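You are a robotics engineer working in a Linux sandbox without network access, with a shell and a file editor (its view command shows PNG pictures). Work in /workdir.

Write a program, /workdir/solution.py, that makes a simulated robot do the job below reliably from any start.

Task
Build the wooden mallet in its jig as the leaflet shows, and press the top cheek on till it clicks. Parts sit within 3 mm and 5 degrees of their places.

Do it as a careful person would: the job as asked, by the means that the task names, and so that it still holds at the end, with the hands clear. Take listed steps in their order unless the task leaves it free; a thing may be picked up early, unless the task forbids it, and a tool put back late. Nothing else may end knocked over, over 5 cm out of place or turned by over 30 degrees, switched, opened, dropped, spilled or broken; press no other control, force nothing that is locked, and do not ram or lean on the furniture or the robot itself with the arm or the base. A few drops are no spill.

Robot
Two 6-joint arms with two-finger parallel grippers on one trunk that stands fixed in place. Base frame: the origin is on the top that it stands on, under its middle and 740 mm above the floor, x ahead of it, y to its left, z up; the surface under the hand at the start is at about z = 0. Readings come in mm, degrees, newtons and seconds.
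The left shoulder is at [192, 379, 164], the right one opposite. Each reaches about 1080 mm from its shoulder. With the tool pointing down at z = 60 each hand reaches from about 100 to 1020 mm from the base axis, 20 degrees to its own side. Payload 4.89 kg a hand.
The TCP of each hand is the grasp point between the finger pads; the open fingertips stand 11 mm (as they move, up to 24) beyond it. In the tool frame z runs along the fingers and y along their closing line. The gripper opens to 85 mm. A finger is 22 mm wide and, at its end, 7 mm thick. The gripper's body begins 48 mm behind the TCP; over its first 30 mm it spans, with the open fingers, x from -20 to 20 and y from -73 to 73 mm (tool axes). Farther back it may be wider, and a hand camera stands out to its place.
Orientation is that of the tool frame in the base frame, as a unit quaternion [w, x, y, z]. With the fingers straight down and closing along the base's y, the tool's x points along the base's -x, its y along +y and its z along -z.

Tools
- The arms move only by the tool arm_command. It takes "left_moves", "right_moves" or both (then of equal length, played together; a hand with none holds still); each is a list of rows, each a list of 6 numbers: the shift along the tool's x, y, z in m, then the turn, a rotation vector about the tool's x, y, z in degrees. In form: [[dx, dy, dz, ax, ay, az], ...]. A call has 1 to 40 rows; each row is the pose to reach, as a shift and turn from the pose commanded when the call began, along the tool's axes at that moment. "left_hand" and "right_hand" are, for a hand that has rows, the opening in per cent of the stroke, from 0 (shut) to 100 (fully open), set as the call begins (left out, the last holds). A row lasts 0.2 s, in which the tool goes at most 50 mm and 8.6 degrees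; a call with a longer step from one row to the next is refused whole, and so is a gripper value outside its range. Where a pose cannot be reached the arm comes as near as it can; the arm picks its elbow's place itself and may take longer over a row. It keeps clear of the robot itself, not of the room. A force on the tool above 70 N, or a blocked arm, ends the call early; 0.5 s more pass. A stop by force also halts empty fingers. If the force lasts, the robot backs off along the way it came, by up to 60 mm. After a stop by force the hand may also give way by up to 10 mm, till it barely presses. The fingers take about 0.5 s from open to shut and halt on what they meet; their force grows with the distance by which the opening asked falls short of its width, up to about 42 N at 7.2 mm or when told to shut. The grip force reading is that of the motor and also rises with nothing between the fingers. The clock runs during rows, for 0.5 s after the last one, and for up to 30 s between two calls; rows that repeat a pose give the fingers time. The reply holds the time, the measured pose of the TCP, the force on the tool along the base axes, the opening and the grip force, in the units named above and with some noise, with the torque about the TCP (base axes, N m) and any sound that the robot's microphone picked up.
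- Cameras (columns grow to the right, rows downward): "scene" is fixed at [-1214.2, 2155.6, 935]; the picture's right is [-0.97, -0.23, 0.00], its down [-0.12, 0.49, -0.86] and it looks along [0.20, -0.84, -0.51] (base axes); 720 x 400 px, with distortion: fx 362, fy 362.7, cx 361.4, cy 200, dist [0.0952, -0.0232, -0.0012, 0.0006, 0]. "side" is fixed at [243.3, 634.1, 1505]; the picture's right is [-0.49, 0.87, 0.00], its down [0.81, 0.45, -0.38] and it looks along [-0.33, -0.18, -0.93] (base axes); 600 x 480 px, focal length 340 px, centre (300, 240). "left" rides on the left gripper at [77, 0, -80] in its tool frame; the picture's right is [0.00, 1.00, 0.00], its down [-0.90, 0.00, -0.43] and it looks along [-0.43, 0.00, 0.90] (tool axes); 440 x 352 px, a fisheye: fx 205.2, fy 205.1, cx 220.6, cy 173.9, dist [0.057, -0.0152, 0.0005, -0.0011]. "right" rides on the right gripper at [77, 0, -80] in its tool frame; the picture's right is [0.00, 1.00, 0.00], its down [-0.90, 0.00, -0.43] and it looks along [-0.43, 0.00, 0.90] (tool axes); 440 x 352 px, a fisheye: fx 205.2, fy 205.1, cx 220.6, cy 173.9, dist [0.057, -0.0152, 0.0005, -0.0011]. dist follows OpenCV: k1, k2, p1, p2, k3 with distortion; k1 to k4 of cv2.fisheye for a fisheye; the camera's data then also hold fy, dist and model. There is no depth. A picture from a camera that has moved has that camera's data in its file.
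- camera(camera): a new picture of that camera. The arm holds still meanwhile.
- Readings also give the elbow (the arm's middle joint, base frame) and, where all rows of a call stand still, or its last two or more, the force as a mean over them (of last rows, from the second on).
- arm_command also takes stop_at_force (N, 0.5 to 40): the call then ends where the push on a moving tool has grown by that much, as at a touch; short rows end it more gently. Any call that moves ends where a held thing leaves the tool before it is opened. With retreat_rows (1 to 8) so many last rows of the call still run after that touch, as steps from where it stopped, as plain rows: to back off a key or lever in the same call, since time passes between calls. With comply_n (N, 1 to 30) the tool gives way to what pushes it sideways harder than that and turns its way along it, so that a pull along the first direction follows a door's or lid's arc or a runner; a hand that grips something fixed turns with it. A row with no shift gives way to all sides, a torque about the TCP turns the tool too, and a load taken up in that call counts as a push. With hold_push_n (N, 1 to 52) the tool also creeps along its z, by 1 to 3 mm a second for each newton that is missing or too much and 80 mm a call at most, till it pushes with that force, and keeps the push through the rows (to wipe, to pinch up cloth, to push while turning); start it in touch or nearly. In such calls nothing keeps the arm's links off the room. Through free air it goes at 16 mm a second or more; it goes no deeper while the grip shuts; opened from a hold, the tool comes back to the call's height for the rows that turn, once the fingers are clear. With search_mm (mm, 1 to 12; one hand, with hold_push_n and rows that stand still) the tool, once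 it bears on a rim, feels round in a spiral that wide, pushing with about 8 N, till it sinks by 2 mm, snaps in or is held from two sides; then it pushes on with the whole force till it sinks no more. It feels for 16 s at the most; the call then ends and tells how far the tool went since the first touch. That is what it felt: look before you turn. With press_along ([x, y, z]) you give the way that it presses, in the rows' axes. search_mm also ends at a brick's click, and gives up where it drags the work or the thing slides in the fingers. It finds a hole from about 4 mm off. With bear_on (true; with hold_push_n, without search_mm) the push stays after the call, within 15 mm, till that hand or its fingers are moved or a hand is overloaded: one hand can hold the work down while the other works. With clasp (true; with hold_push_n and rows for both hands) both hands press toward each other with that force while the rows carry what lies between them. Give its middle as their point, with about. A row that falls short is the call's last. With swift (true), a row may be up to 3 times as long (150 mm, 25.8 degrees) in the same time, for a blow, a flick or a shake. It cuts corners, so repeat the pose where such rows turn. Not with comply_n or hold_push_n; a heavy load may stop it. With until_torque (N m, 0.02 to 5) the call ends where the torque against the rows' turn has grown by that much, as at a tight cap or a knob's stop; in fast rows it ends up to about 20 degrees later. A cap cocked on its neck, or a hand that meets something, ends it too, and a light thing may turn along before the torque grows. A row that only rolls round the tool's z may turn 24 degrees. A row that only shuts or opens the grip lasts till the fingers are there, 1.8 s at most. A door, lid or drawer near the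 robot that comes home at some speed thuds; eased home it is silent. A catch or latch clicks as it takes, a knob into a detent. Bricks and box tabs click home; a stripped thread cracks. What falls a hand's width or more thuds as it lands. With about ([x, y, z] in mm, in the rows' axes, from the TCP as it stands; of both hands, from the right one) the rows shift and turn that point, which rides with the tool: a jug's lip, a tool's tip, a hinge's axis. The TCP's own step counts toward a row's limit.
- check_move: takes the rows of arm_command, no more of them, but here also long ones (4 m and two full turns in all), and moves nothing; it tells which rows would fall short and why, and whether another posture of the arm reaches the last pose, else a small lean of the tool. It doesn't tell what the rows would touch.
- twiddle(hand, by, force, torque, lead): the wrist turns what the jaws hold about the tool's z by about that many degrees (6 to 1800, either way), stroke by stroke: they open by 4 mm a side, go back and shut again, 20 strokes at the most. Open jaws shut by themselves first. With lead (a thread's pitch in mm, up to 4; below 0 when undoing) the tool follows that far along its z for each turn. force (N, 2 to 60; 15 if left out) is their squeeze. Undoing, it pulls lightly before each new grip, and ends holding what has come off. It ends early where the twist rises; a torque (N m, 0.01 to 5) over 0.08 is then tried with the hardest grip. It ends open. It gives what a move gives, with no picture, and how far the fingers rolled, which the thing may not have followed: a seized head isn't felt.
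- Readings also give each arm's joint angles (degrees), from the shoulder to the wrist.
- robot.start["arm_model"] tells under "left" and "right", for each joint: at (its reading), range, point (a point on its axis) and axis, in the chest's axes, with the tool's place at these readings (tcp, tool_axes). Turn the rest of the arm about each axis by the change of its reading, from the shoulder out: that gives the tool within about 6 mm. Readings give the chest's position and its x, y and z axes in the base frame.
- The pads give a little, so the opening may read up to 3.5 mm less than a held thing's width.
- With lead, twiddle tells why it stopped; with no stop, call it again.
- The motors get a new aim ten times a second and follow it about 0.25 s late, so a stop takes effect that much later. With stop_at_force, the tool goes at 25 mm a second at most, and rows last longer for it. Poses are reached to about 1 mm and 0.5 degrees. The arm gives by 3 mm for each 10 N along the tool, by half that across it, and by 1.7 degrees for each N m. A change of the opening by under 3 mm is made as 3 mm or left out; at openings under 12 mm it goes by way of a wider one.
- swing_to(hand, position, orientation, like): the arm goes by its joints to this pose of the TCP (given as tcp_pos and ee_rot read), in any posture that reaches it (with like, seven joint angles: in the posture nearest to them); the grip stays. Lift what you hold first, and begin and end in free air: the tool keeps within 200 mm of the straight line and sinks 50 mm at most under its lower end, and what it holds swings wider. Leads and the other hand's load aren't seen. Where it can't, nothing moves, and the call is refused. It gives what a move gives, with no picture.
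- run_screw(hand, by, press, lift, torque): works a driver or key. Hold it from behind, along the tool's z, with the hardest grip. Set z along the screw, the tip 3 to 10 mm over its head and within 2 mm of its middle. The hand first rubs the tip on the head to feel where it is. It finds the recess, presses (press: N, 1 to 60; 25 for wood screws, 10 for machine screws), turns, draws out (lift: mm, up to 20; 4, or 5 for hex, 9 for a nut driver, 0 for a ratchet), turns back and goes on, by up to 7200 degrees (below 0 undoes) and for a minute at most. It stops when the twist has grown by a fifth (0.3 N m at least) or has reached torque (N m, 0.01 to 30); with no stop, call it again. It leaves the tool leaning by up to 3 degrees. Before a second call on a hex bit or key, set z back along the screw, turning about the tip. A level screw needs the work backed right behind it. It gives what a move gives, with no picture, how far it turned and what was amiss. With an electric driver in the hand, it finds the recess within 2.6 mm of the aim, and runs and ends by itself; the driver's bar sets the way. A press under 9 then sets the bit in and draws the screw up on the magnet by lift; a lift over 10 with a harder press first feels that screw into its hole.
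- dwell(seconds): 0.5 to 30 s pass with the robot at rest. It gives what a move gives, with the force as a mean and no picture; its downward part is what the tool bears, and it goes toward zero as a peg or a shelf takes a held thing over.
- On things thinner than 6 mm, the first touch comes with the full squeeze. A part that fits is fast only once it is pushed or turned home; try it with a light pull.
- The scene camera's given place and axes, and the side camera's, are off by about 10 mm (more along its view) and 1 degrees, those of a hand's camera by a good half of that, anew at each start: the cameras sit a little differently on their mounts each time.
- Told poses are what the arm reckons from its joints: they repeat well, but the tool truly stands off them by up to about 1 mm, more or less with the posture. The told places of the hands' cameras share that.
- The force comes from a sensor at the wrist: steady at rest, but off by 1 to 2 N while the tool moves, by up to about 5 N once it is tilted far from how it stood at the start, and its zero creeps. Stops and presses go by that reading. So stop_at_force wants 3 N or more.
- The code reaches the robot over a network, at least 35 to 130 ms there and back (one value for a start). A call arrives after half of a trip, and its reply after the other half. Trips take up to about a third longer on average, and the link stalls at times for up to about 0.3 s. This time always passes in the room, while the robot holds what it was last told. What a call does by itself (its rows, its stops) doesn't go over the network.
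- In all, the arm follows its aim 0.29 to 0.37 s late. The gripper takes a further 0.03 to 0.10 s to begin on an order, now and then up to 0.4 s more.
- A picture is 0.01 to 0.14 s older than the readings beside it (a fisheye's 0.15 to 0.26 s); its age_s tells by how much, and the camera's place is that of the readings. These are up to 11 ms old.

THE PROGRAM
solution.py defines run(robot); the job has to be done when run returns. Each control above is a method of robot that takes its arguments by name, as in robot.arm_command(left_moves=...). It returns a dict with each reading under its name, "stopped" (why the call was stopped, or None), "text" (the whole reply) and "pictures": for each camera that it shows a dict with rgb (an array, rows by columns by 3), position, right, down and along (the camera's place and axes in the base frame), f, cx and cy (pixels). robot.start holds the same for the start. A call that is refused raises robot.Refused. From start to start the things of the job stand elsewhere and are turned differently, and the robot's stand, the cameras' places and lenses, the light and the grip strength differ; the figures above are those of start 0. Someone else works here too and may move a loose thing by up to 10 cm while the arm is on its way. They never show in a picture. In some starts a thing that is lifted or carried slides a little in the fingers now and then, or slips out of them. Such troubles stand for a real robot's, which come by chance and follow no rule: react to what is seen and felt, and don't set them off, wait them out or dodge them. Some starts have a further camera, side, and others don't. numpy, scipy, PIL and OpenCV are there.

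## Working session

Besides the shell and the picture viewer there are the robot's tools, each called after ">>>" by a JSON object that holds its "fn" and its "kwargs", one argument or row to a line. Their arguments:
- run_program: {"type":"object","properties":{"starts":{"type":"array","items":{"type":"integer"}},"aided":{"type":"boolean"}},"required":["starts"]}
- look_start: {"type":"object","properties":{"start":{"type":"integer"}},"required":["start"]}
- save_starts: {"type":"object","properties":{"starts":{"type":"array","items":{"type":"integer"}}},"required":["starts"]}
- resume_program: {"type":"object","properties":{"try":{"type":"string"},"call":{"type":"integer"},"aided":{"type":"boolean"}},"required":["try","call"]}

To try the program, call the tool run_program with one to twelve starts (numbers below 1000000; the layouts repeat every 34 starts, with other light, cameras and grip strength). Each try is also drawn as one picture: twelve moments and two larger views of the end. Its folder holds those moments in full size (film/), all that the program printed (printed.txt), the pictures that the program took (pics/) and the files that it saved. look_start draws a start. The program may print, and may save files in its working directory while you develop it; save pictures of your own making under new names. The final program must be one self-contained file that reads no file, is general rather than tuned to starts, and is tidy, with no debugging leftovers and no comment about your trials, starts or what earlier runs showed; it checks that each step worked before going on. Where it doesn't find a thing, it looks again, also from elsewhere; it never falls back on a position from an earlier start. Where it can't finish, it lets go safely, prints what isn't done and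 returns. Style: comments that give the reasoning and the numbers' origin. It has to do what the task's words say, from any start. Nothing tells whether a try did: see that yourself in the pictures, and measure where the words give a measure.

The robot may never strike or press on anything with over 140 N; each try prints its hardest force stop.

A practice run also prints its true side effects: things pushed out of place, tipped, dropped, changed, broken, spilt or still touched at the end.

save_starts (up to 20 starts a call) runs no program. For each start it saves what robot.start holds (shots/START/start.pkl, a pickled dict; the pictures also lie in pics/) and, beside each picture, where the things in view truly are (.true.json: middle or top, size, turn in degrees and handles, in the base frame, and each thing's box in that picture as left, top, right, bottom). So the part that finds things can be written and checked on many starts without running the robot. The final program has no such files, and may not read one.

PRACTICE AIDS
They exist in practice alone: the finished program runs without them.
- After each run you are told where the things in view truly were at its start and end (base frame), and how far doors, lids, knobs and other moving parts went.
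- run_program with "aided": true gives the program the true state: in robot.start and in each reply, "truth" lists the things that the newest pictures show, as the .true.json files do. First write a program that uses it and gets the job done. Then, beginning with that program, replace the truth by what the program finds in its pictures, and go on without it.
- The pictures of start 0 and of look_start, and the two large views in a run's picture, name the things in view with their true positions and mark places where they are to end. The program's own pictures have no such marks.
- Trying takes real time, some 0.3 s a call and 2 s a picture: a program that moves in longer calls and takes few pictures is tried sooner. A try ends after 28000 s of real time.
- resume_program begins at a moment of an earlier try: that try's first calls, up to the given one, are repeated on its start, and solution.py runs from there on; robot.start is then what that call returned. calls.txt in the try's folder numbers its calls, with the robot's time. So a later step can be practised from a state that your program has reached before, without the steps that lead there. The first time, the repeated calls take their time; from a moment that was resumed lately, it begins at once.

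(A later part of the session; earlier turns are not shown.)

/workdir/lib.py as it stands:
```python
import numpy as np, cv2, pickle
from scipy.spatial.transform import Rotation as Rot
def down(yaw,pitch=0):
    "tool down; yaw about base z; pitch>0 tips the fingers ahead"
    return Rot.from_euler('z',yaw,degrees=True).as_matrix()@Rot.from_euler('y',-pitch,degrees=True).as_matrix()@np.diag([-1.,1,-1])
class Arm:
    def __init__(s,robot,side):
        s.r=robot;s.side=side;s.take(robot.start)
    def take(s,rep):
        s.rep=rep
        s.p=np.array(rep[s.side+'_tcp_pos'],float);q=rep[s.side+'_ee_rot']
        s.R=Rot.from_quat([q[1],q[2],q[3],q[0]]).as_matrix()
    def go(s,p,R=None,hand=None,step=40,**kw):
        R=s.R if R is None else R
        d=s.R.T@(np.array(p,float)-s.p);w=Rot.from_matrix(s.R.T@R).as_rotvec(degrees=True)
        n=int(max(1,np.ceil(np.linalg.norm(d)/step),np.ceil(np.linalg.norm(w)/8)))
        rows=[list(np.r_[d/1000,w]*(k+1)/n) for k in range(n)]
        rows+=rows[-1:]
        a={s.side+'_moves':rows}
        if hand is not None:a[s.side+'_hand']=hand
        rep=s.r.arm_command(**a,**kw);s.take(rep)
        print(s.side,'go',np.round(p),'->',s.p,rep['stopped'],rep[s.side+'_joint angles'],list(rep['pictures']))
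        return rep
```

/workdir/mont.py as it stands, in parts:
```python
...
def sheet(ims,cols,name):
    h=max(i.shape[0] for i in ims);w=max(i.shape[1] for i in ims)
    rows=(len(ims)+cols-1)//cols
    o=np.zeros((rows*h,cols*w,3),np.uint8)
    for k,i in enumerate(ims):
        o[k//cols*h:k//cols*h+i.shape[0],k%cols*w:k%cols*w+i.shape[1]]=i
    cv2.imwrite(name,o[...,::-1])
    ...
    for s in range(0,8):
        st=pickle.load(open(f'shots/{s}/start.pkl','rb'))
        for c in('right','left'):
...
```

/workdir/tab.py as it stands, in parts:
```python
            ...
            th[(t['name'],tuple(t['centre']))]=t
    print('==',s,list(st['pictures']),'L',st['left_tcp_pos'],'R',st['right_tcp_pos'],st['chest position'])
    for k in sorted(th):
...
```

View /workdir/m1.png

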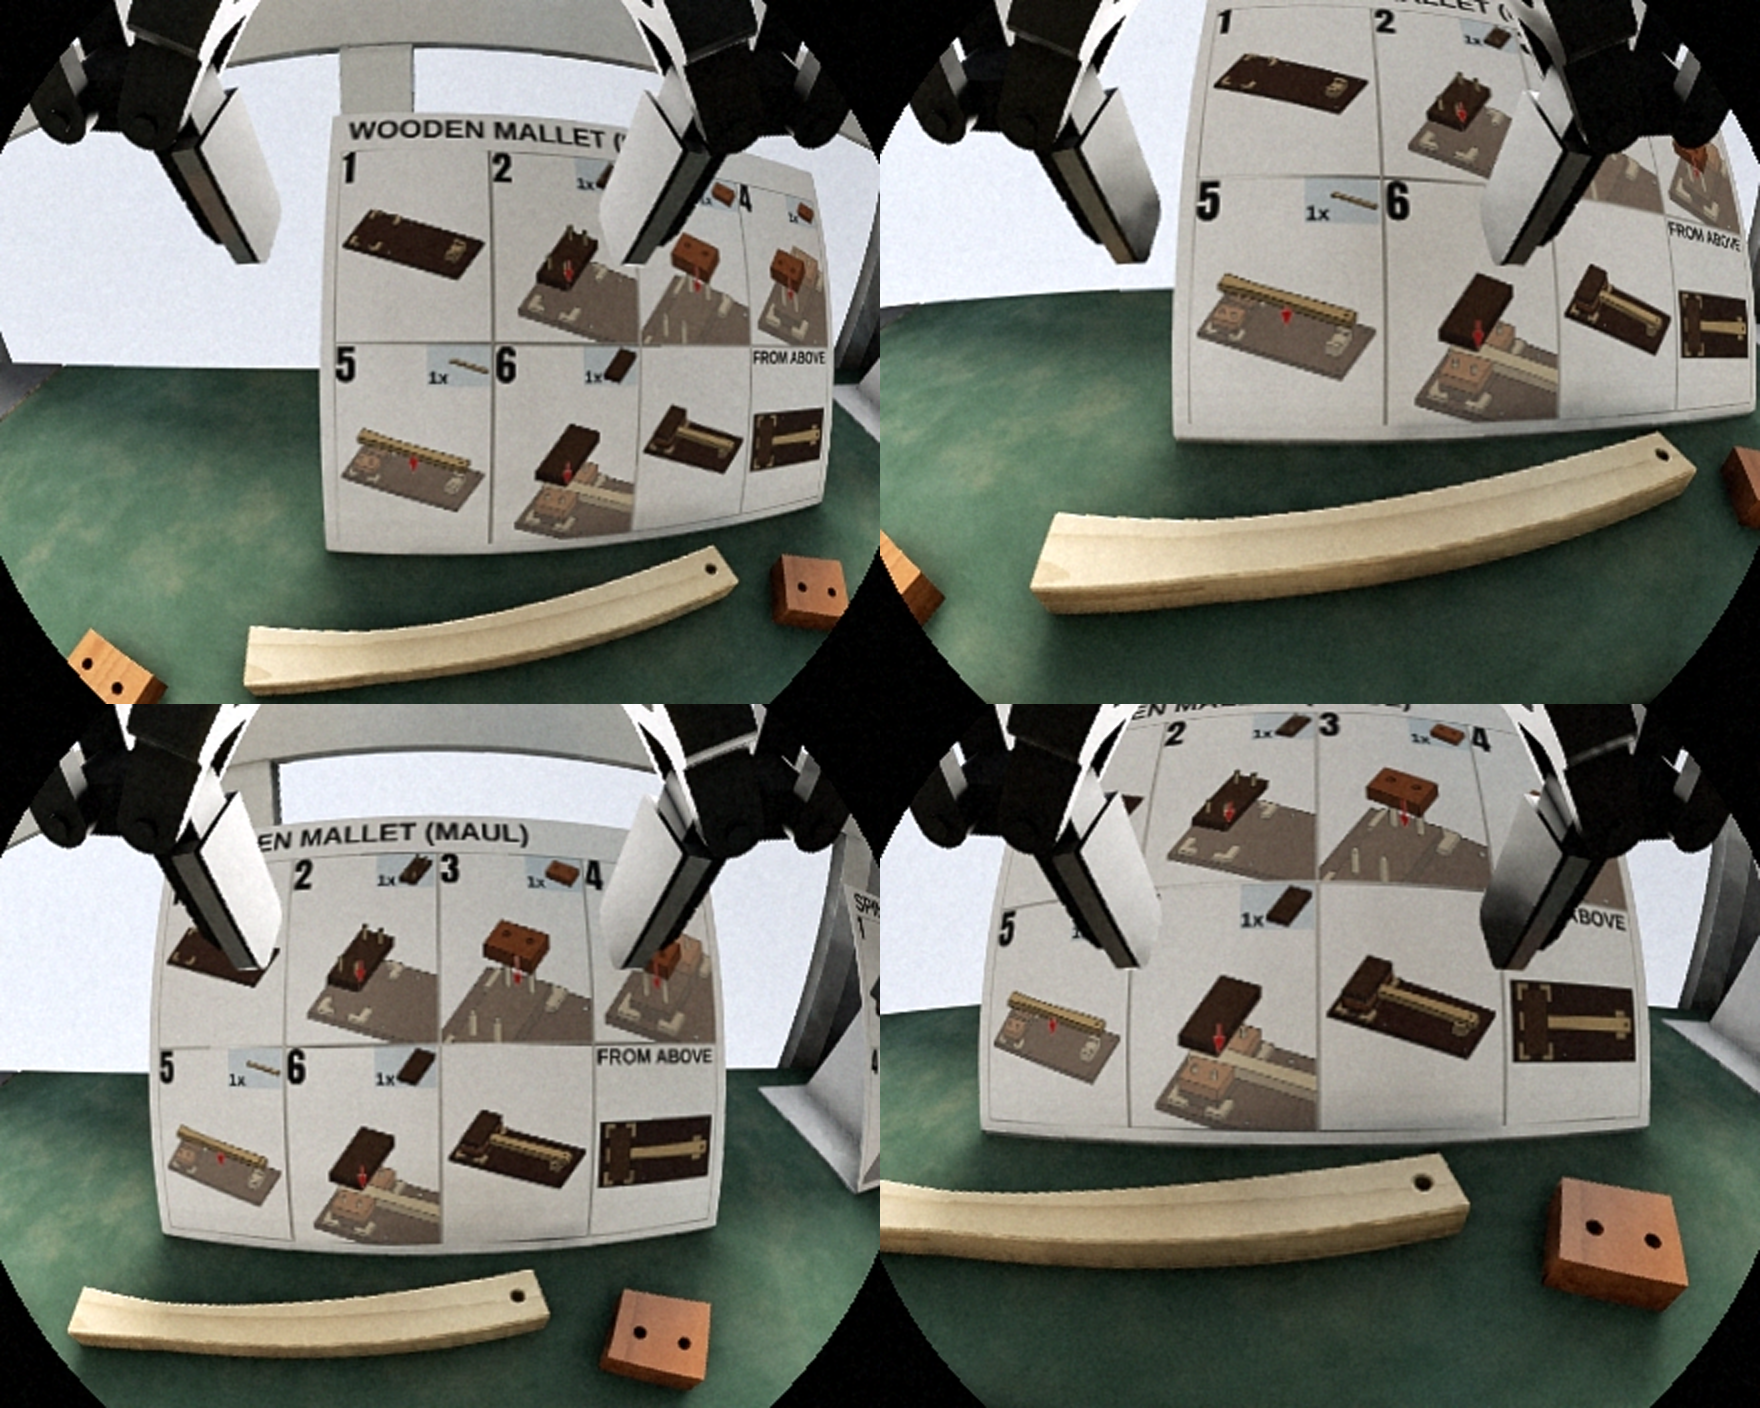

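View /workdir/m2.png

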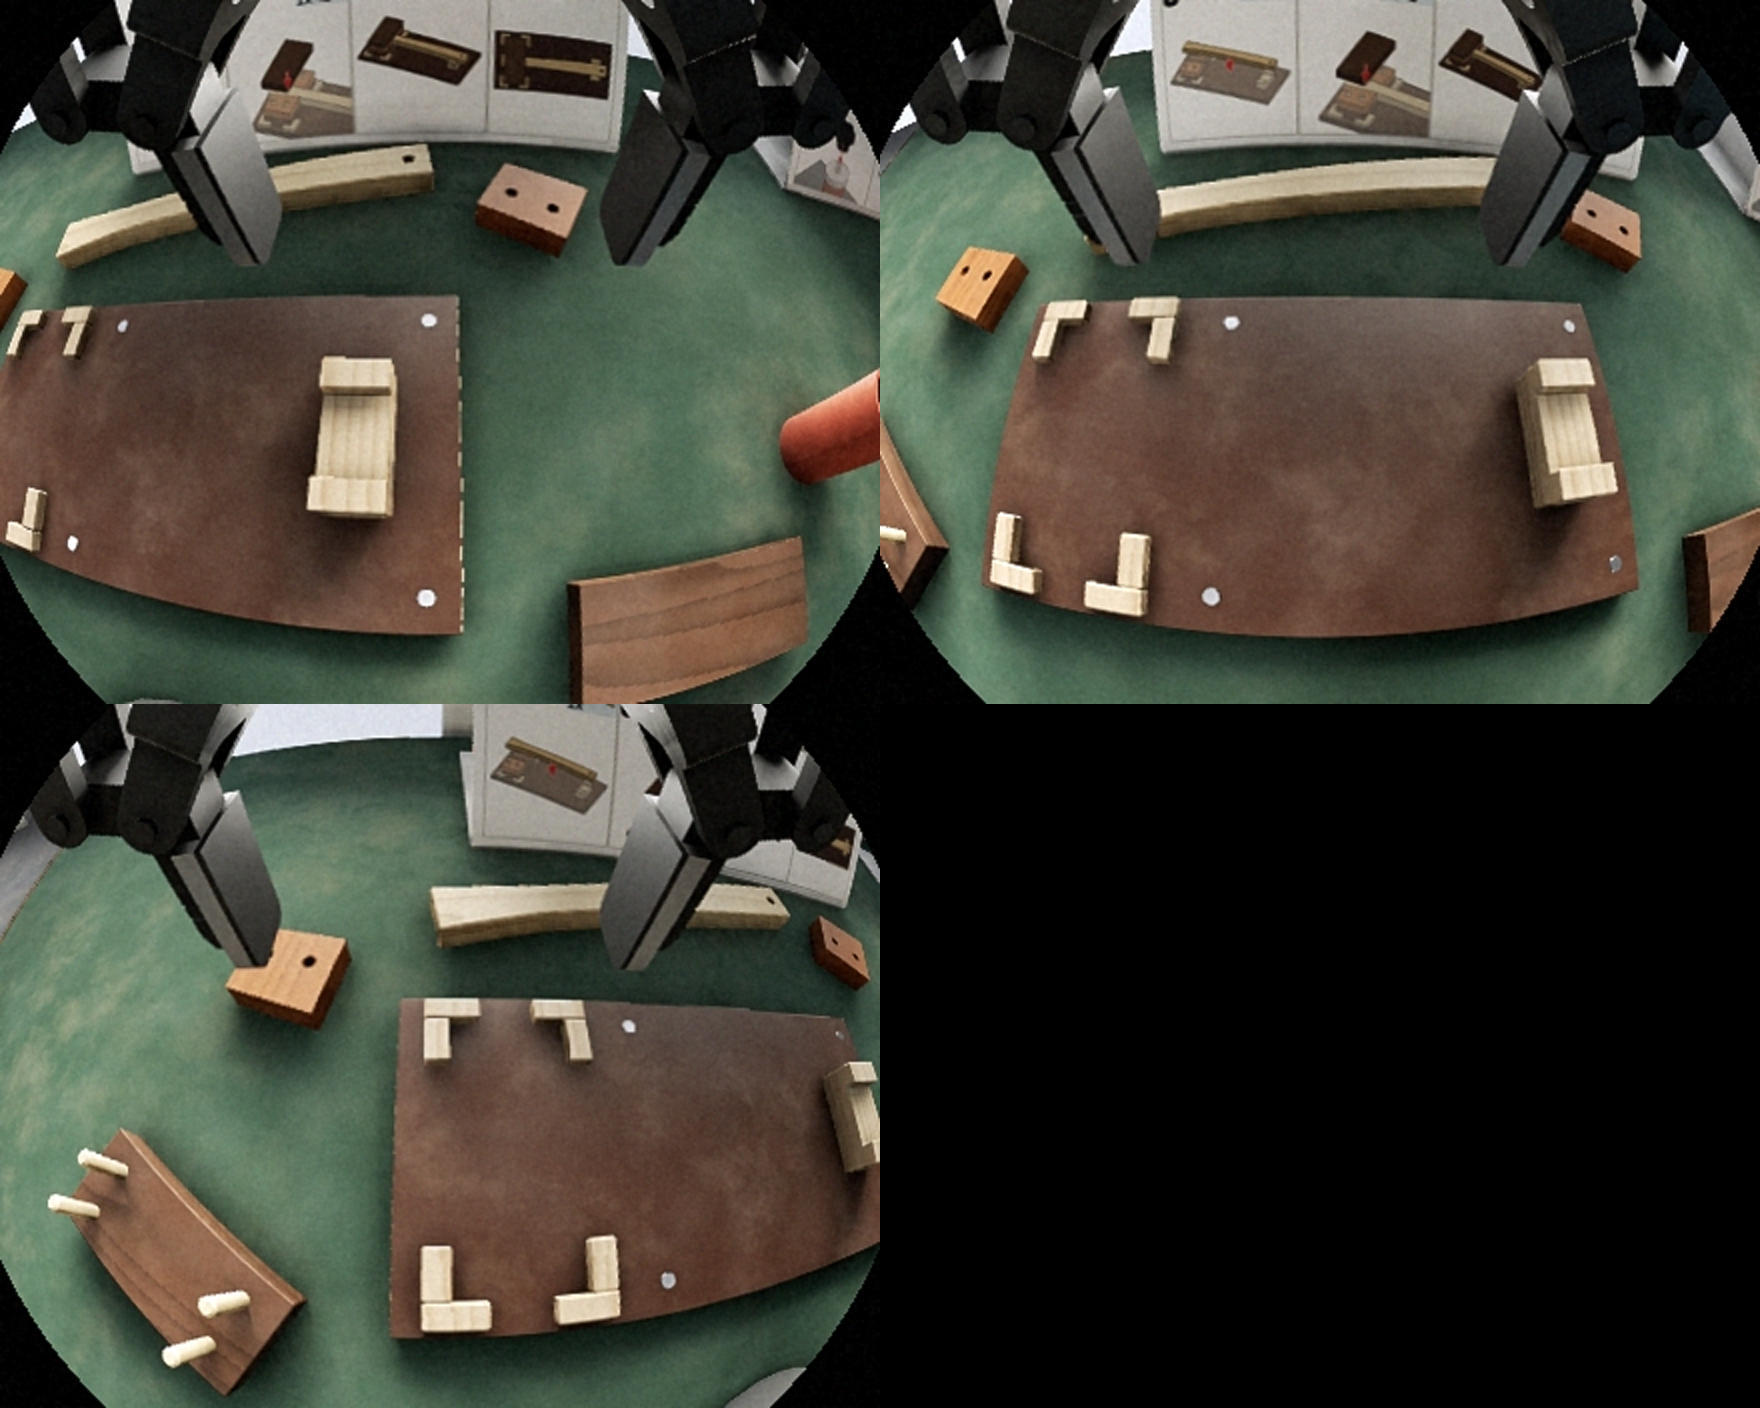

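View /workdir/runs/003_start0/film.png

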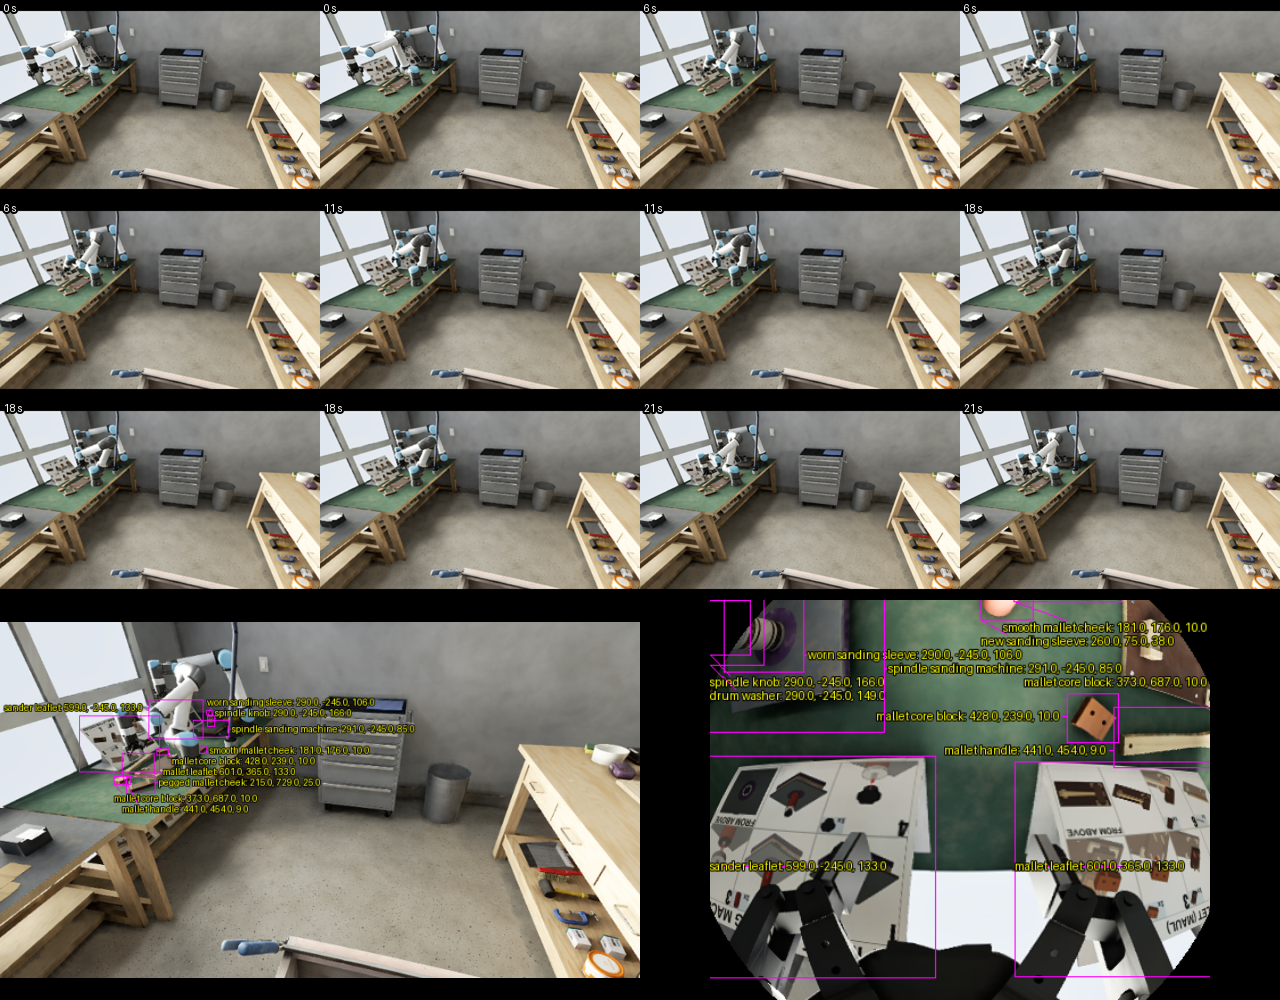

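View /workdir/m3.png

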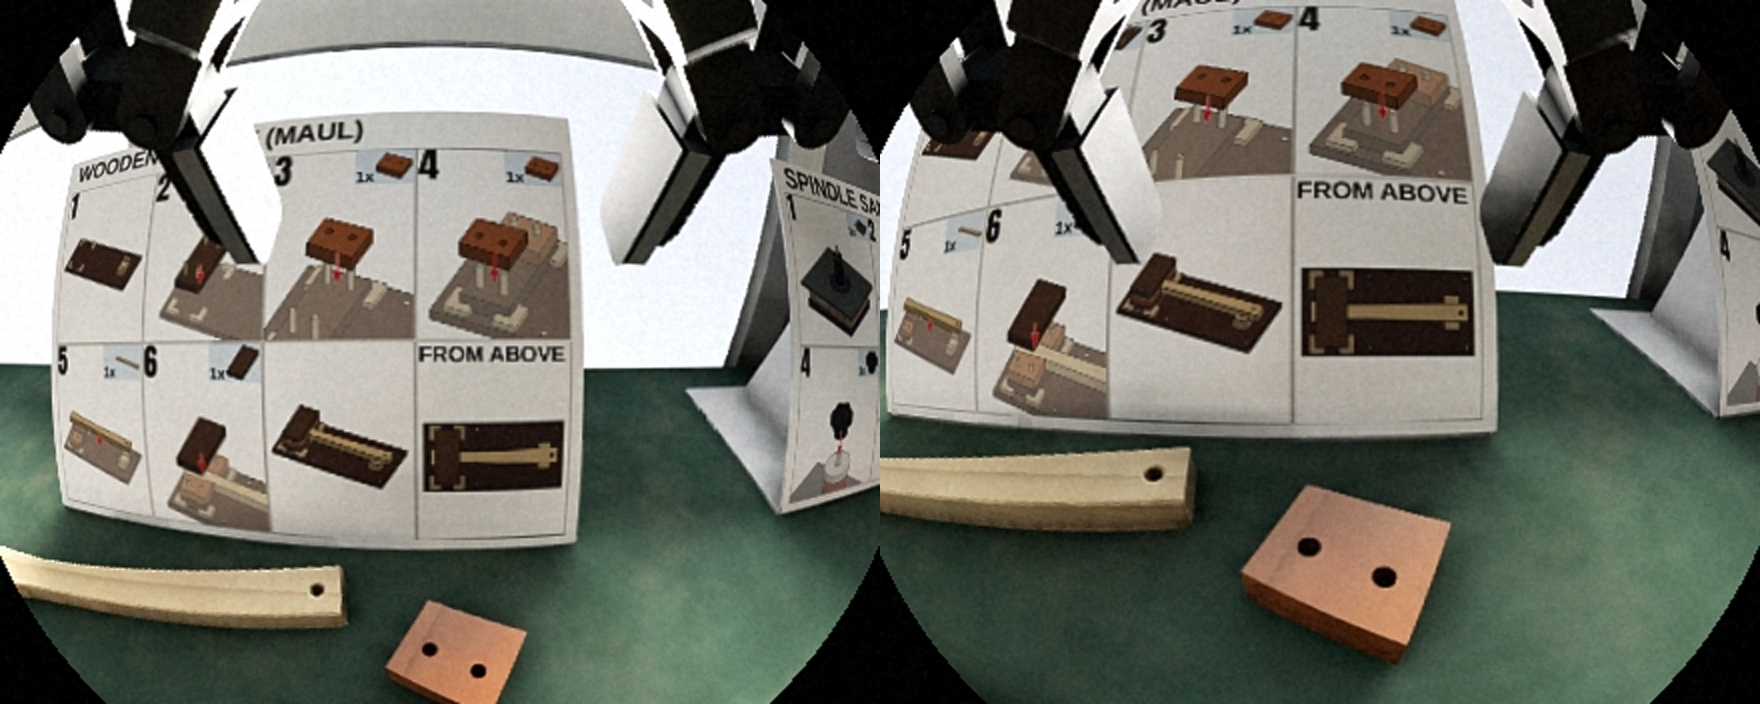

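```bash
cd /workdir; cat > cam.py <<'E'
import numpy as np, cv2
def project(pic,P):
    P=np.asarray(P,float)
    A=np.array([pic['right'],pic['down'],pic['along']])
    c=(P-np.asarray(pic['position']))@A.T
    fy=pic.get('fy',pic['f'])
    if pic.get('model')=='fisheye':
        r=np.hypot(c[...,0],c[...,1]);th=np.arctan2(r,c[...,2]);k=pic['dist'];t2=th*th
        s=th*(1+t2*(k[0]+t2*(k[1]+t2*(k[2]+t2*k[3]))))/np.maximum(r,1e-9)
        s=np.where(th>1.35,1e3,s)
        return np.stack([pic['cx']+pic['f']*s*c[...,0],pic['cy']+fy*s*c[...,1]],-1)
    x=c[...,0]/c[...,2];y=c[...,1]/c[...,2]
    if 'dist' in pic:
        k=pic['dist'];r2=x*x+y*y;g=1+k[0]*r2+k[1]*r2*r2
        x,y=x*g+2*k[2]*x*y+k[3]*(r2+2*x*x),y*g+k[2]*(r2+2*y*y)+2*k[3]*x*y
    return np.stack([pic['cx']+pic['f']*x,pic['cy']+fy*y],-1)
def top(pic,x0,x1,y0,y1,z,res,interp=cv2.INTER_LINEAR):
    "x up, y left"
    xs=np.arange(x1,x0,-res);ys=np.arange(y1,y0,-res)
    X,Y=np.meshgrid(xs,ys,indexing='ij')
    uv=project(pic,np.stack([X,Y,np.full_like(X,z,dtype=float)],-1)).astype(np.float32)
    return cv2.remap(pic['rgb'],uv[...,0],uv[...,1],interp)
E
python3 - <<'E'
import pickle,cv2,numpy as np
from cam import *;from mont import sheet
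ims=[]
for s in range(34):
    st=pickle.load(open(f'shots/{s}/start.pkl','rb'))
    m=st['arm_model']
    print(s,m['left']['point'][0],m['right']['point'][0],st['left_joint angles'],st['right_joint angles'],st['pictures']['side']['position'],st['pictures']['left']['rgb'].shape,st['pictures']['left']['f'],st['pictures']['right']['f'])
    im=top(st['pictures']['side'],-60,700,-300,950,10,3)
    cv2.putText(im,str(s),(5,20),0,.7,(255,255,0),2);ims.append(im)
sheet(ims[:20],4,'m1.png');sheet(ims[20:],4,'m2.png')
E
```

```text
0 [60.0, 420.0, 0.0] [60.0, -420.0, 0.0] [-72.9, 8.4, 0.0, 92.8, 101.3, 90.0, -72.8] [33.5, 13.3, 0.0, 85.1, 98.4, 90.0, 33.4] [ 243.3  634.1 1505. ] (352, 440, 3) 205.2 205.2
1 [60.0, 420.0, 0.0] [60.0, -420.0, 0.0] [-72.4, -7.0, 0.0, 108.3, 101.2, 90.0, -72.4] [32.7, 12.3, 0.0, 85.4, 97.8, 90.0, 32.7] [-1362.5  1952.5  1103.1] (352, 440, 3) 205.2 205.2
2 [60.0, 420.0, 0.0] [60.0, -420.0, 0.0] [-47.6, -4.4, 0.0, 106.8, 102.5, 90.0, -47.5] [42.3, 9.8, 0.0, 87.5, 97.3, 90.0, 42.3] [ 324.  -212.6 1273.5] (352, 440, 3) 205.2 205.2
3 [60.0, 420.0, 0.0] [60.0, -420.0, 0.0] [-43.1, -26.3, 0.0, 121.7, 95.3, 90.0, -43.1] [38.3, 19.3, 0.0, 80.8, 100.2, 90.0, 38.3] [ 455.5  422.2 1339. ] (352, 440, 3) 205.2 205.2
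4 [60.0, 420.0, 0.0] [60.0, -420.0, 0.0] [-98.3, -19.1, 0.0, 104.9, 85.9, 90.0, -98.3] [42.3, 9.5, 0.0, 86.3, 95.8, 90.0, 42.3] [-1198.5  1767.7  1341.6] (352, 440, 3) 205.2 205.2
5 [60.0, 420.0, 0.0] [60.0, -420.0, 0.0] [-42.1, -32.2, 0.0, 122.0, 89.8, 90.0, -42.1] [43.5, 11.6, 0.0, 88.9, 100.5, 90.0, 43.5] [-786.8 2207.  1409.9] (352, 440, 3) 205.2 205.2
6 [60.0, 420.0, 0.0] [60.0, -420.0, 0.0] [-36.7, -25.4, 0.0, 109.1, 83.7, 90.0, -36.6] [32.6, 11.6, 0.0, 79.2, 90.8, 90.0, 32.6] [ -29.2 -494.2 1438.2] (352, 440, 3) 205.2 205.2
7 [60.0, 420.0, 0.0] [60.0, -420.0, 0.0] [-72.8, -9.0, 0.0, 100.5, 91.4, 90.0, -72.8] [28.3, 20.5, 0.0, 69.4, 90.0, 90.0, 28.2] [ 585.   409.2 1261.2] (352, 440, 3) 205.2 205.2
8 [60.0, 420.0, 0.0] [60.0, -420.0, 0.0] [-72.8, 7.7, 0.0, 89.1, 96.9, 90.0, -72.8] [37.6, 3.6, 0.0, 86.2, 89.7, 90.0, 37.6] [ -34.8 -658.8 1293.8] (352, 440, 3) 205.2 205.2
9 [60.0, 420.0, 0.0] [60.0, -420.0, 0.0] [-71.6, -9.7, 0.0, 97.0, 87.4, 90.0, -71.6] [36.6, 16.9, 0.0, 80.9, 98.0, 90.0, 36.6] [-1311.   2234.8  1214.6] (352, 440, 3) 205.2 205.2
10 [60.0, 420.0, 0.0] [60.0, -420.0, 0.0] [-28.6, -21.2, 0.0, 121.1, 99.9, 90.0, -28.6] [34.0, 13.4, 0.0, 79.0, 92.4, 90.0, 34.0] [-550.2 1999.4 1568.7] (352, 440, 3) 205.2 205.2
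11 [60.0, 420.0, 0.0] [60.0, -420.0, 0.0] [-72.5, 6.6, 0.0, 84.4, 91.0, 90.0, -72.5] [39.6, 20.4, 0.0, 75.6, 96.0, 90.0, 39.6] [-330.9 1884.8 1137.8] (352, 440, 3) 205.2 205.2
12 [60.0, 420.0, 0.0] [60.0, -420.0, 0.0] [-75.7, -13.4, 0.0, 112.5, 99.2, 90.0, -75.7] [42.5, 10.0, 0.0, 87.2, 97.2, 90.0, 42.5] [-1313.5  -757.1  1542.6] (352, 440, 3) 205.2 205.2
13 [60.0, 420.0, 0.0] [60.0, -420.0, 0.0] [-72.7, 7.2, 0.0, 80.9, 88.1, 90.0, -72.7] [39.6, 20.0, 0.0, 69.8, 89.7, 90.1, 39.6] [ 654.2  489.9 1072.7] (352, 440, 3) 205.2 205.2
14 [60.0, 420.0, 0.0] [60.0, -420.0, 0.0] [-96.2, -17.5, 0.0, 110.2, 92.7, 90.0, -96.2] [37.4, 18.3, 0.0, 81.7, 100.1, 90.0, 37.4] [-1562.9  2578.4  1547.5] (352, 440, 3) 205.2 205.2
15 [60.0, 420.0, 0.0] [60.0, -420.0, 0.0] [-38.4, -3.7, 0.0, 103.2, 99.6, 90.0, -38.5] [34.1, 14.3, 0.0, 85.9, 100.2, 90.0, 34.1] [-266.7 1883.6 1009.4] (352, 440, 3) 205.2 205.2
16 [60.0, 420.0, 0.0] [60.0, -420.0, 0.0] [-73.3, -9.4, 0.0, 108.9, 99.5, 89.9, -73.2] [39.4, 5.7, 0.0, 84.2, 89.9, 90.0, 39.4] [-1822.5  1898.1   904.9] (352, 440, 3) 205.2 205.2
17 [60.0, 420.0, 0.0] [60.0, -420.0, 0.0] [-72.6, 8.0, 0.0, 94.2, 102.2, 90.1, -72.6] [34.8, 14.7, 0.0, 81.8, 96.5, 90.0, 34.8] [-275.6 -696.9 1388.1] (352, 440, 3) 205.2 205.2
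18 [60.0, 420.0, 0.0] [60.0, -420.0, 0.0] [-72.6, 8.4, 0.0, 94.7, 103.2, 90.0, -72.6] [34.5, 14.4, 0.0, 83.1, 97.6, 90.0, 34.5] [-1421.8  1936.1  1179.2] (352, 440, 3) 205.2 205.2
19 [60.0, 420.0, 0.0] [60.0, -420.0, 0.0] [-72.2, 6.9, 0.0, 94.8, 101.6, 90.0, -72.2] [35.3, 15.1, 0.0, 80.0, 95.1, 90.0, 35.3] [-485.8 -657.2 1503.2] (352, 440, 3) 205.2 205.2
20 [60.0, 420.0, 0.0] [60.0, -420.0, 0.0] [-18.4, -11.4, 0.0, 110.0, 98.6, 90.0, -18.4] [22.3, 14.7, 0.0, 87.1, 101.9, 90.0, 22.3] [ 225.1 -156.1 1543. ] (352, 440, 3) 205.2 205.2
21 [60.0, 420.0, 0.0] [60.0, -420.0, 0.0] [-33.2, -23.5, 0.0, 117.0, 93.4, 90.0, -33.2] [38.5, 4.6, 0.0, 83.9, 88.6, 90.0, 38.5] [ 654.  -111.6 1025.1] (352, 440, 3) 205.2 205.2
22 [60.0, 420.0, 0.0] [60.0, -420.0, 0.0] [-72.7, 7.1, 0.0, 83.4, 90.5, 90.0, -72.7] [28.4, 20.6, 0.0, 71.6, 92.3, 90.0, 28.3] [-924.9 1983.  1293.7] (352, 440, 3) 205.2 205.2
23 [60.0, 420.0, 0.0] [60.0, -420.0, 0.0] [-75.7, -12.9, 0.0, 114.7, 101.9, 90.0, -75.7] [39.9, 6.3, 0.0, 86.4, 92.8, 90.0, 39.8] [-1483.5  1868.7  1186.6] (352, 440, 3) 205.2 205.2
24 [60.0, 420.0, 0.0] [60.0, -420.0, 0.0] [-74.1, -11.6, 0.0, 104.7, 93.1, 90.0, -74.1] [42.3, 9.3, 0.0, 81.0, 90.3, 90.0, 42.3] [-1166.6  2094.    934.1] (352, 440, 3) 205.2 205.2
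25 [60.0, 420.0, 0.0] [60.0, -420.0, 0.0] [-95.9, -16.9, 0.0, 114.1, 97.2, 90.0, -95.9] [32.6, 12.1, 0.0, 85.2, 97.3, 90.0, 32.6] [ 501.7 1309.4 1502. ] (352, 440, 3) 205.2 205.2
26 [60.0, 420.0, 0.0] [60.0, -420.0, 0.0] [-72.5, 6.9, 0.0, 90.7, 97.5, 90.0, -72.5] [39.2, 19.6, 0.0, 71.7, 91.2, 90.0, 39.3] [-1548.   2001.7  1100.8] (352, 440, 3) 205.2 205.2
27 [60.0, 420.0, 0.0] [60.0, -420.0, 0.0] [-93.9, -15.3, 0.0, 107.8, 92.5, 90.0, -93.9] [38.8, 5.0, 0.0, 85.2, 90.3, 90.0, 38.8] [-731.4 2127.7  920.4] (352, 440, 3) 205.2 205.2
28 [60.0, 420.0, 0.0] [60.0, -420.0, 0.0] [-72.9, -9.3, 0.0, 101.7, 92.3, 90.0, -72.9] [42.4, 9.5, 0.0, 84.8, 94.4, 90.0, 42.4] [ 619.5   46.3 1042.6] (352, 440, 3) 205.2 205.2
29 [60.0, 420.0, 0.0] [60.0, -420.0, 0.0] [-32.4, -22.4, 0.0, 106.9, 84.7, 90.0, -32.5] [41.9, 8.8, 0.0, 82.8, 91.6, 90.0, 42.0] [-760.8 1873.2 1237.3] (352, 440, 3) 205.2 205.2
30 [60.0, 420.0, 0.0] [60.0, -420.0, 0.0] [-94.3, -15.5, 0.0, 109.7, 94.2, 90.0, -94.3] [39.1, 19.5, 0.0, 68.5, 88.0, 90.0, 39.1] [-295.6 1701.4 1337.6] (352, 440, 3) 205.2 205.2
31 [60.0, 420.0, 0.0] [60.0, -420.0, 0.0] [-72.5, 7.3, 0.0, 93.3, 100.6, 90.0, -72.5] [33.2, 12.8, 0.0, 83.9, 96.7, 90.0, 33.3] [-1483.9  1759.3  1347. ] (352, 440, 3) 205.2 205.2
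32 [60.0, 420.0, 0.0] [60.0, -420.0, 0.0] [-25.7, -21.5, 0.0, 114.7, 93.1, 90.0, -25.6] [36.2, 16.2, 0.0, 79.0, 95.2, 90.0, 36.2] [-509.8 2339.4 1131.9] (352, 440, 3) 205.2 205.2
33 [60.0, 420.0, 0.0] [60.0, -420.0, 0.0] [-73.4, -10.2, 0.0, 105.2, 95.1, 90.0, -73.3] [38.8, 5.0, 0.0, 85.2, 90.2, 90.0, 38.8] [-1300.1  1753.8  1329.4] (352, 440, 3) 205.2 205.2
```

View /workdir/m1.png

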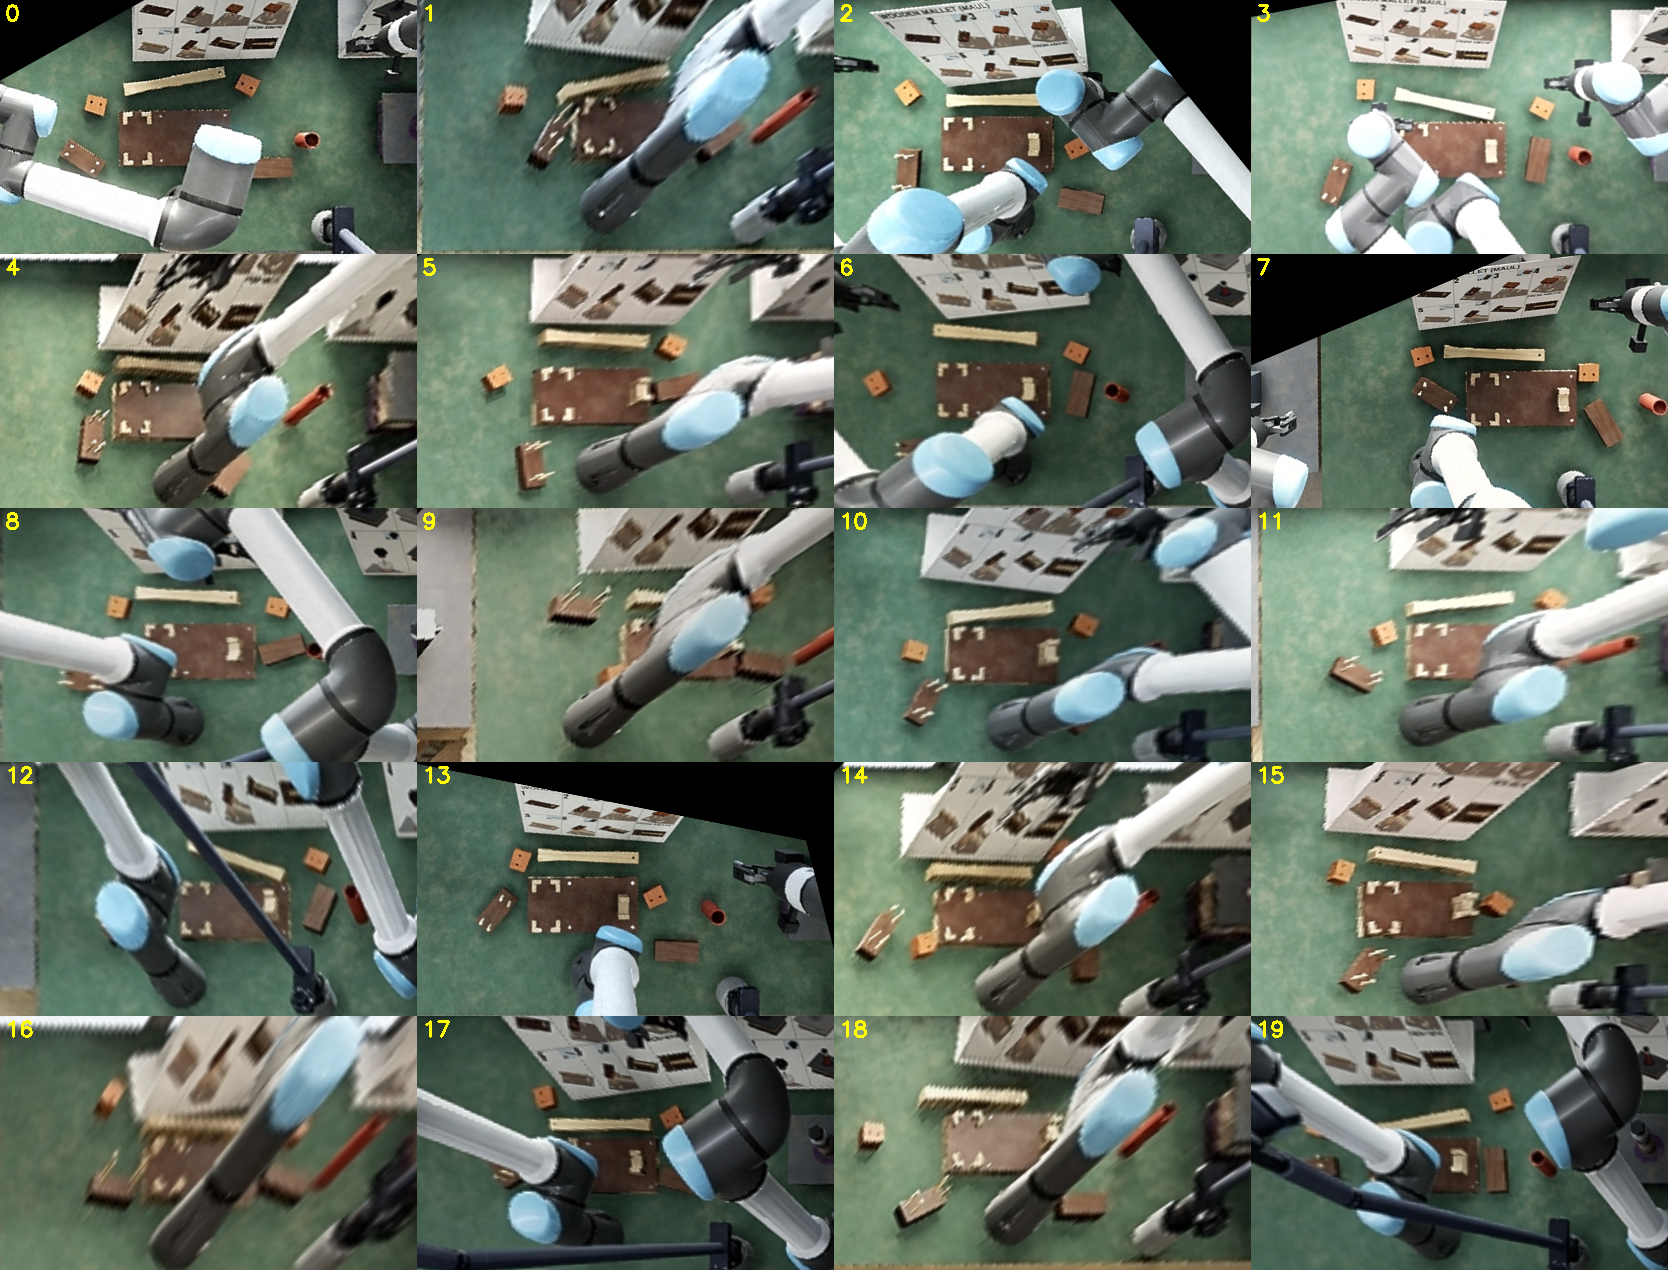

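```bash
cd /workdir; cat lib.py > solution.py; cat >> solution.py <<'E'
def chk(A,way):
    rows=[]
    for p,R in way:
        rows.append(list(np.r_[A.R.T@(np.array(p,float)-A.p)/1000,Rot.from_matrix(A.R.T@R).as_rotvec(degrees=True)]))
    try:
        r=A.r.check_move(**{A.side+'_moves':rows})
    except A.r.Refused as e:
        return 'REFUSED '+str(e)
    return r
def run(robot):
    L=Arm(robot,'left');Rr=Arm(robot,'right')
    L.go([380,520,330],down(0))
    L.go([350,450,150],down(0))
    r=chk(L,[([200,420,30],down(0))]);print(r)
    for yaw in (0,90,-90,170):
      for pitch in (0,):
        for x in (290,270,250,230,210):
            r=chk(L,[([350,420,100],down(yaw/2,0)),([350,420,100],down(yaw,pitch)),([x,420,100],down(yaw,pitch)),([x,420,45],down(yaw,pitch)),([x,420,15],down(yaw,pitch))])
            print('yaw',yaw,'pitch',pitch,'x',x,r['text'] if isinstance(r,dict) else r)
    for pitch in (-10,-20):
        for x in (250,230,210,190):
            yaw=0
            r=chk(L,[([350,420,100],down(yaw/2,0)),([350,420,100],down(yaw,pitch)),([x,420,100],down(yaw,pitch)),([x,420,45],down(yaw,pitch)),([x,420,15],down(yaw,pitch))])
            print('yaw',yaw,'pitch',pitch,'x',x,r['text'] if isinstance(r,dict) else r)
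    L.go([350,700,250],down(0))
    for y in (300,400,450,480,500,550):
        r=chk(Rr,[([270,100,150],down(0)),([270,y,100],down(0)),([270,y,45],down(0))])
        print('R y',y,r['text'] if isinstance(r,dict) else r)
    for p in ((79,270),(102,252),(84,223)):
        r=chk(Rr,[([200,100,150],down(0)),([*p,100],down(0)),([*p,15],down(0))])
        print('R p',p,r['text'] if isinstance(r,dict) else r)
E
```

```text
(no output)
```

>>> {"fn": "run_program", "kwargs": {
  "starts": [0]
}}

```text
start 0: the program ran to its end; ended at 10 s after 41 calls; force stops 0; side effects: none; picture: runs/004_start0/film.png
truly, at the start (base frame, mm): pegged mallet cheek middle [215.0, 729.0, 25.0], turned -34.0 degrees; mallet core block middle [373.0, 687.0, 10.0], turned -104.0 degrees; mallet core block middle [428.0, 239.0, 10.0], turned -117.0 degrees; mallet handle middle [441.0, 454.0, 9.0], turned -81.0 degrees; smooth mallet cheek middle [181.0, 176.0, 10.0], turned 1.0 degrees; new sanding sleeve middle [260.0, 75.0, 38.0], turned -90.0 degrees; spindle knob middle [290.0, -245.0, 166.0], turned -90.0 degrees; drum washer middle [290.0, -245.0, 149.0], turned -90.0 degrees; sander leaflet middle [599.0, -245.0, 133.0], turned -90.0 degrees; worn sanding sleeve middle [290.0, -245.0, 106.0], turned -90.0 degrees; spindle sanding machine middle [291.0, -245.0, 85.0], turned -90.0 degrees; mallet leaflet middle [601.0, 365.0, 133.0], turned -90.0 degrees
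truly, at the end (base frame, mm): pegged mallet cheek middle [215.0, 729.0, 25.0], turned -34.0 degrees; mallet core block middle [373.0, 687.0, 10.0], turned -104.0 degrees; mallet core block middle [428.0, 239.0, 10.0], turned -117.0 degrees; mallet handle middle [441.0, 454.0, 9.0], turned -81.0 degrees; smooth mallet cheek middle [181.0, 176.0, 10.0], turned 1.0 degrees; new sanding sleeve middle [260.0, 75.0, 38.0], turned -90.0 degrees; spindle knob middle [290.0, -245.0, 166.0], turned -90.0 degrees; drum washer middle [290.0, -245.0, 149.0], turned -90.0 degrees; sander leaflet middle [599.0, -245.0, 133.0], turned -90.0 degrees; worn sanding sleeve middle [290.0, -245.0, 106.0], turned -90.0 degrees; spindle sanding machine middle [291.0, -245.0, 85.0], turned -90.0 degrees; mallet leaflet middle [601.0, 365.0, 133.0], turned -90.0 degrees
es the last pose from here; it does with the tool turned by [-21.0, 21.0, 4.0] degrees about the base axes)
yaw 0 pitch -20 x 250 every row is in reach
yaw 0 pitch -20 x 230 every row is in reach
yaw 0 pitch -20 x 210 left hand would fall short: row 3, 5 (row 3: the arm would meet the robot's body; short by 4.0 mm and 0.0 degrees; no clear posture reaches the last pose from here; it does with the tool turned by [-14.0, 0.0, 5.0] degrees about the base axes)
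yaw 0 pitch -20 x 190 left hand would fall short: row 3, 4, 5 (row 3: the arm would meet the robot's body; short by 25.0 mm and 0.0 degrees; no clear posture reaches the last pose from here; it does with the tool turned by [-10.0, 11.0, 4.0] degrees about the base axes)
left go [350 700 250] -> [350.1 700.6 248.6] None [-63.3, -13.6, 0.0, 116.2, 102.3, 90.1, -63.4] []
R y 300 right hand would fall short: row 2, 3 (row 2: the arm would meet the other arm; short by 55.0 mm and 0.0 degrees; no clear posture reaches the last pose from here; it does with the tool turned by [21.0, 21.0, 0.0] degrees about the base axes)
R y 400 right hand would fall short: row 2, 3 (row 2: the arm would meet the other arm; short by 159.0 mm and 0.0 degrees; no clear posture reaches the last pose from here)
R y 450 right hand would fall short: row 2, 3 (row 2: the arm would meet the other arm; short by 209.0 mm and 0.0 degrees; no clear posture reaches the last pose from here)
R y 480 right hand would fall short: row 2, 3 (row 2: the arm would meet the other arm; short by 240.0 mm and 0.0 degrees; no clear posture reaches the last pose from here)
R y 500 right hand would fall short: row 2, 3 (row 2: the arm would meet the other arm; short by 259.0 mm and 0.0 degrees; no clear posture reaches the last pose from here)
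R y 550 right hand would fall short: row 2, 3 (row 2: the arm would meet the other arm; short by 310.0 mm and 0.0 degrees; no clear posture reaches the last pose from here)
R p (79, 270) right hand would fall short: row 2, 3 (row 2: the arm would meet the other arm; short by 86.0 mm and 0.0 degrees; no clear posture reaches the last pose from here; it does with the tool turned by [21.0, 21.0, 0.0] degrees about the base axes)
R p (102, 252) right hand would fall short: row 2, 3 (row 2: the arm would meet the other arm; short by 67.0 mm and 0.0 degrees; no clear posture reaches the last pose from here; it does with the tool turned by [11.0, 11.0, 0.0] degrees about the base axes)
R p (84, 223) every row is in reach
```

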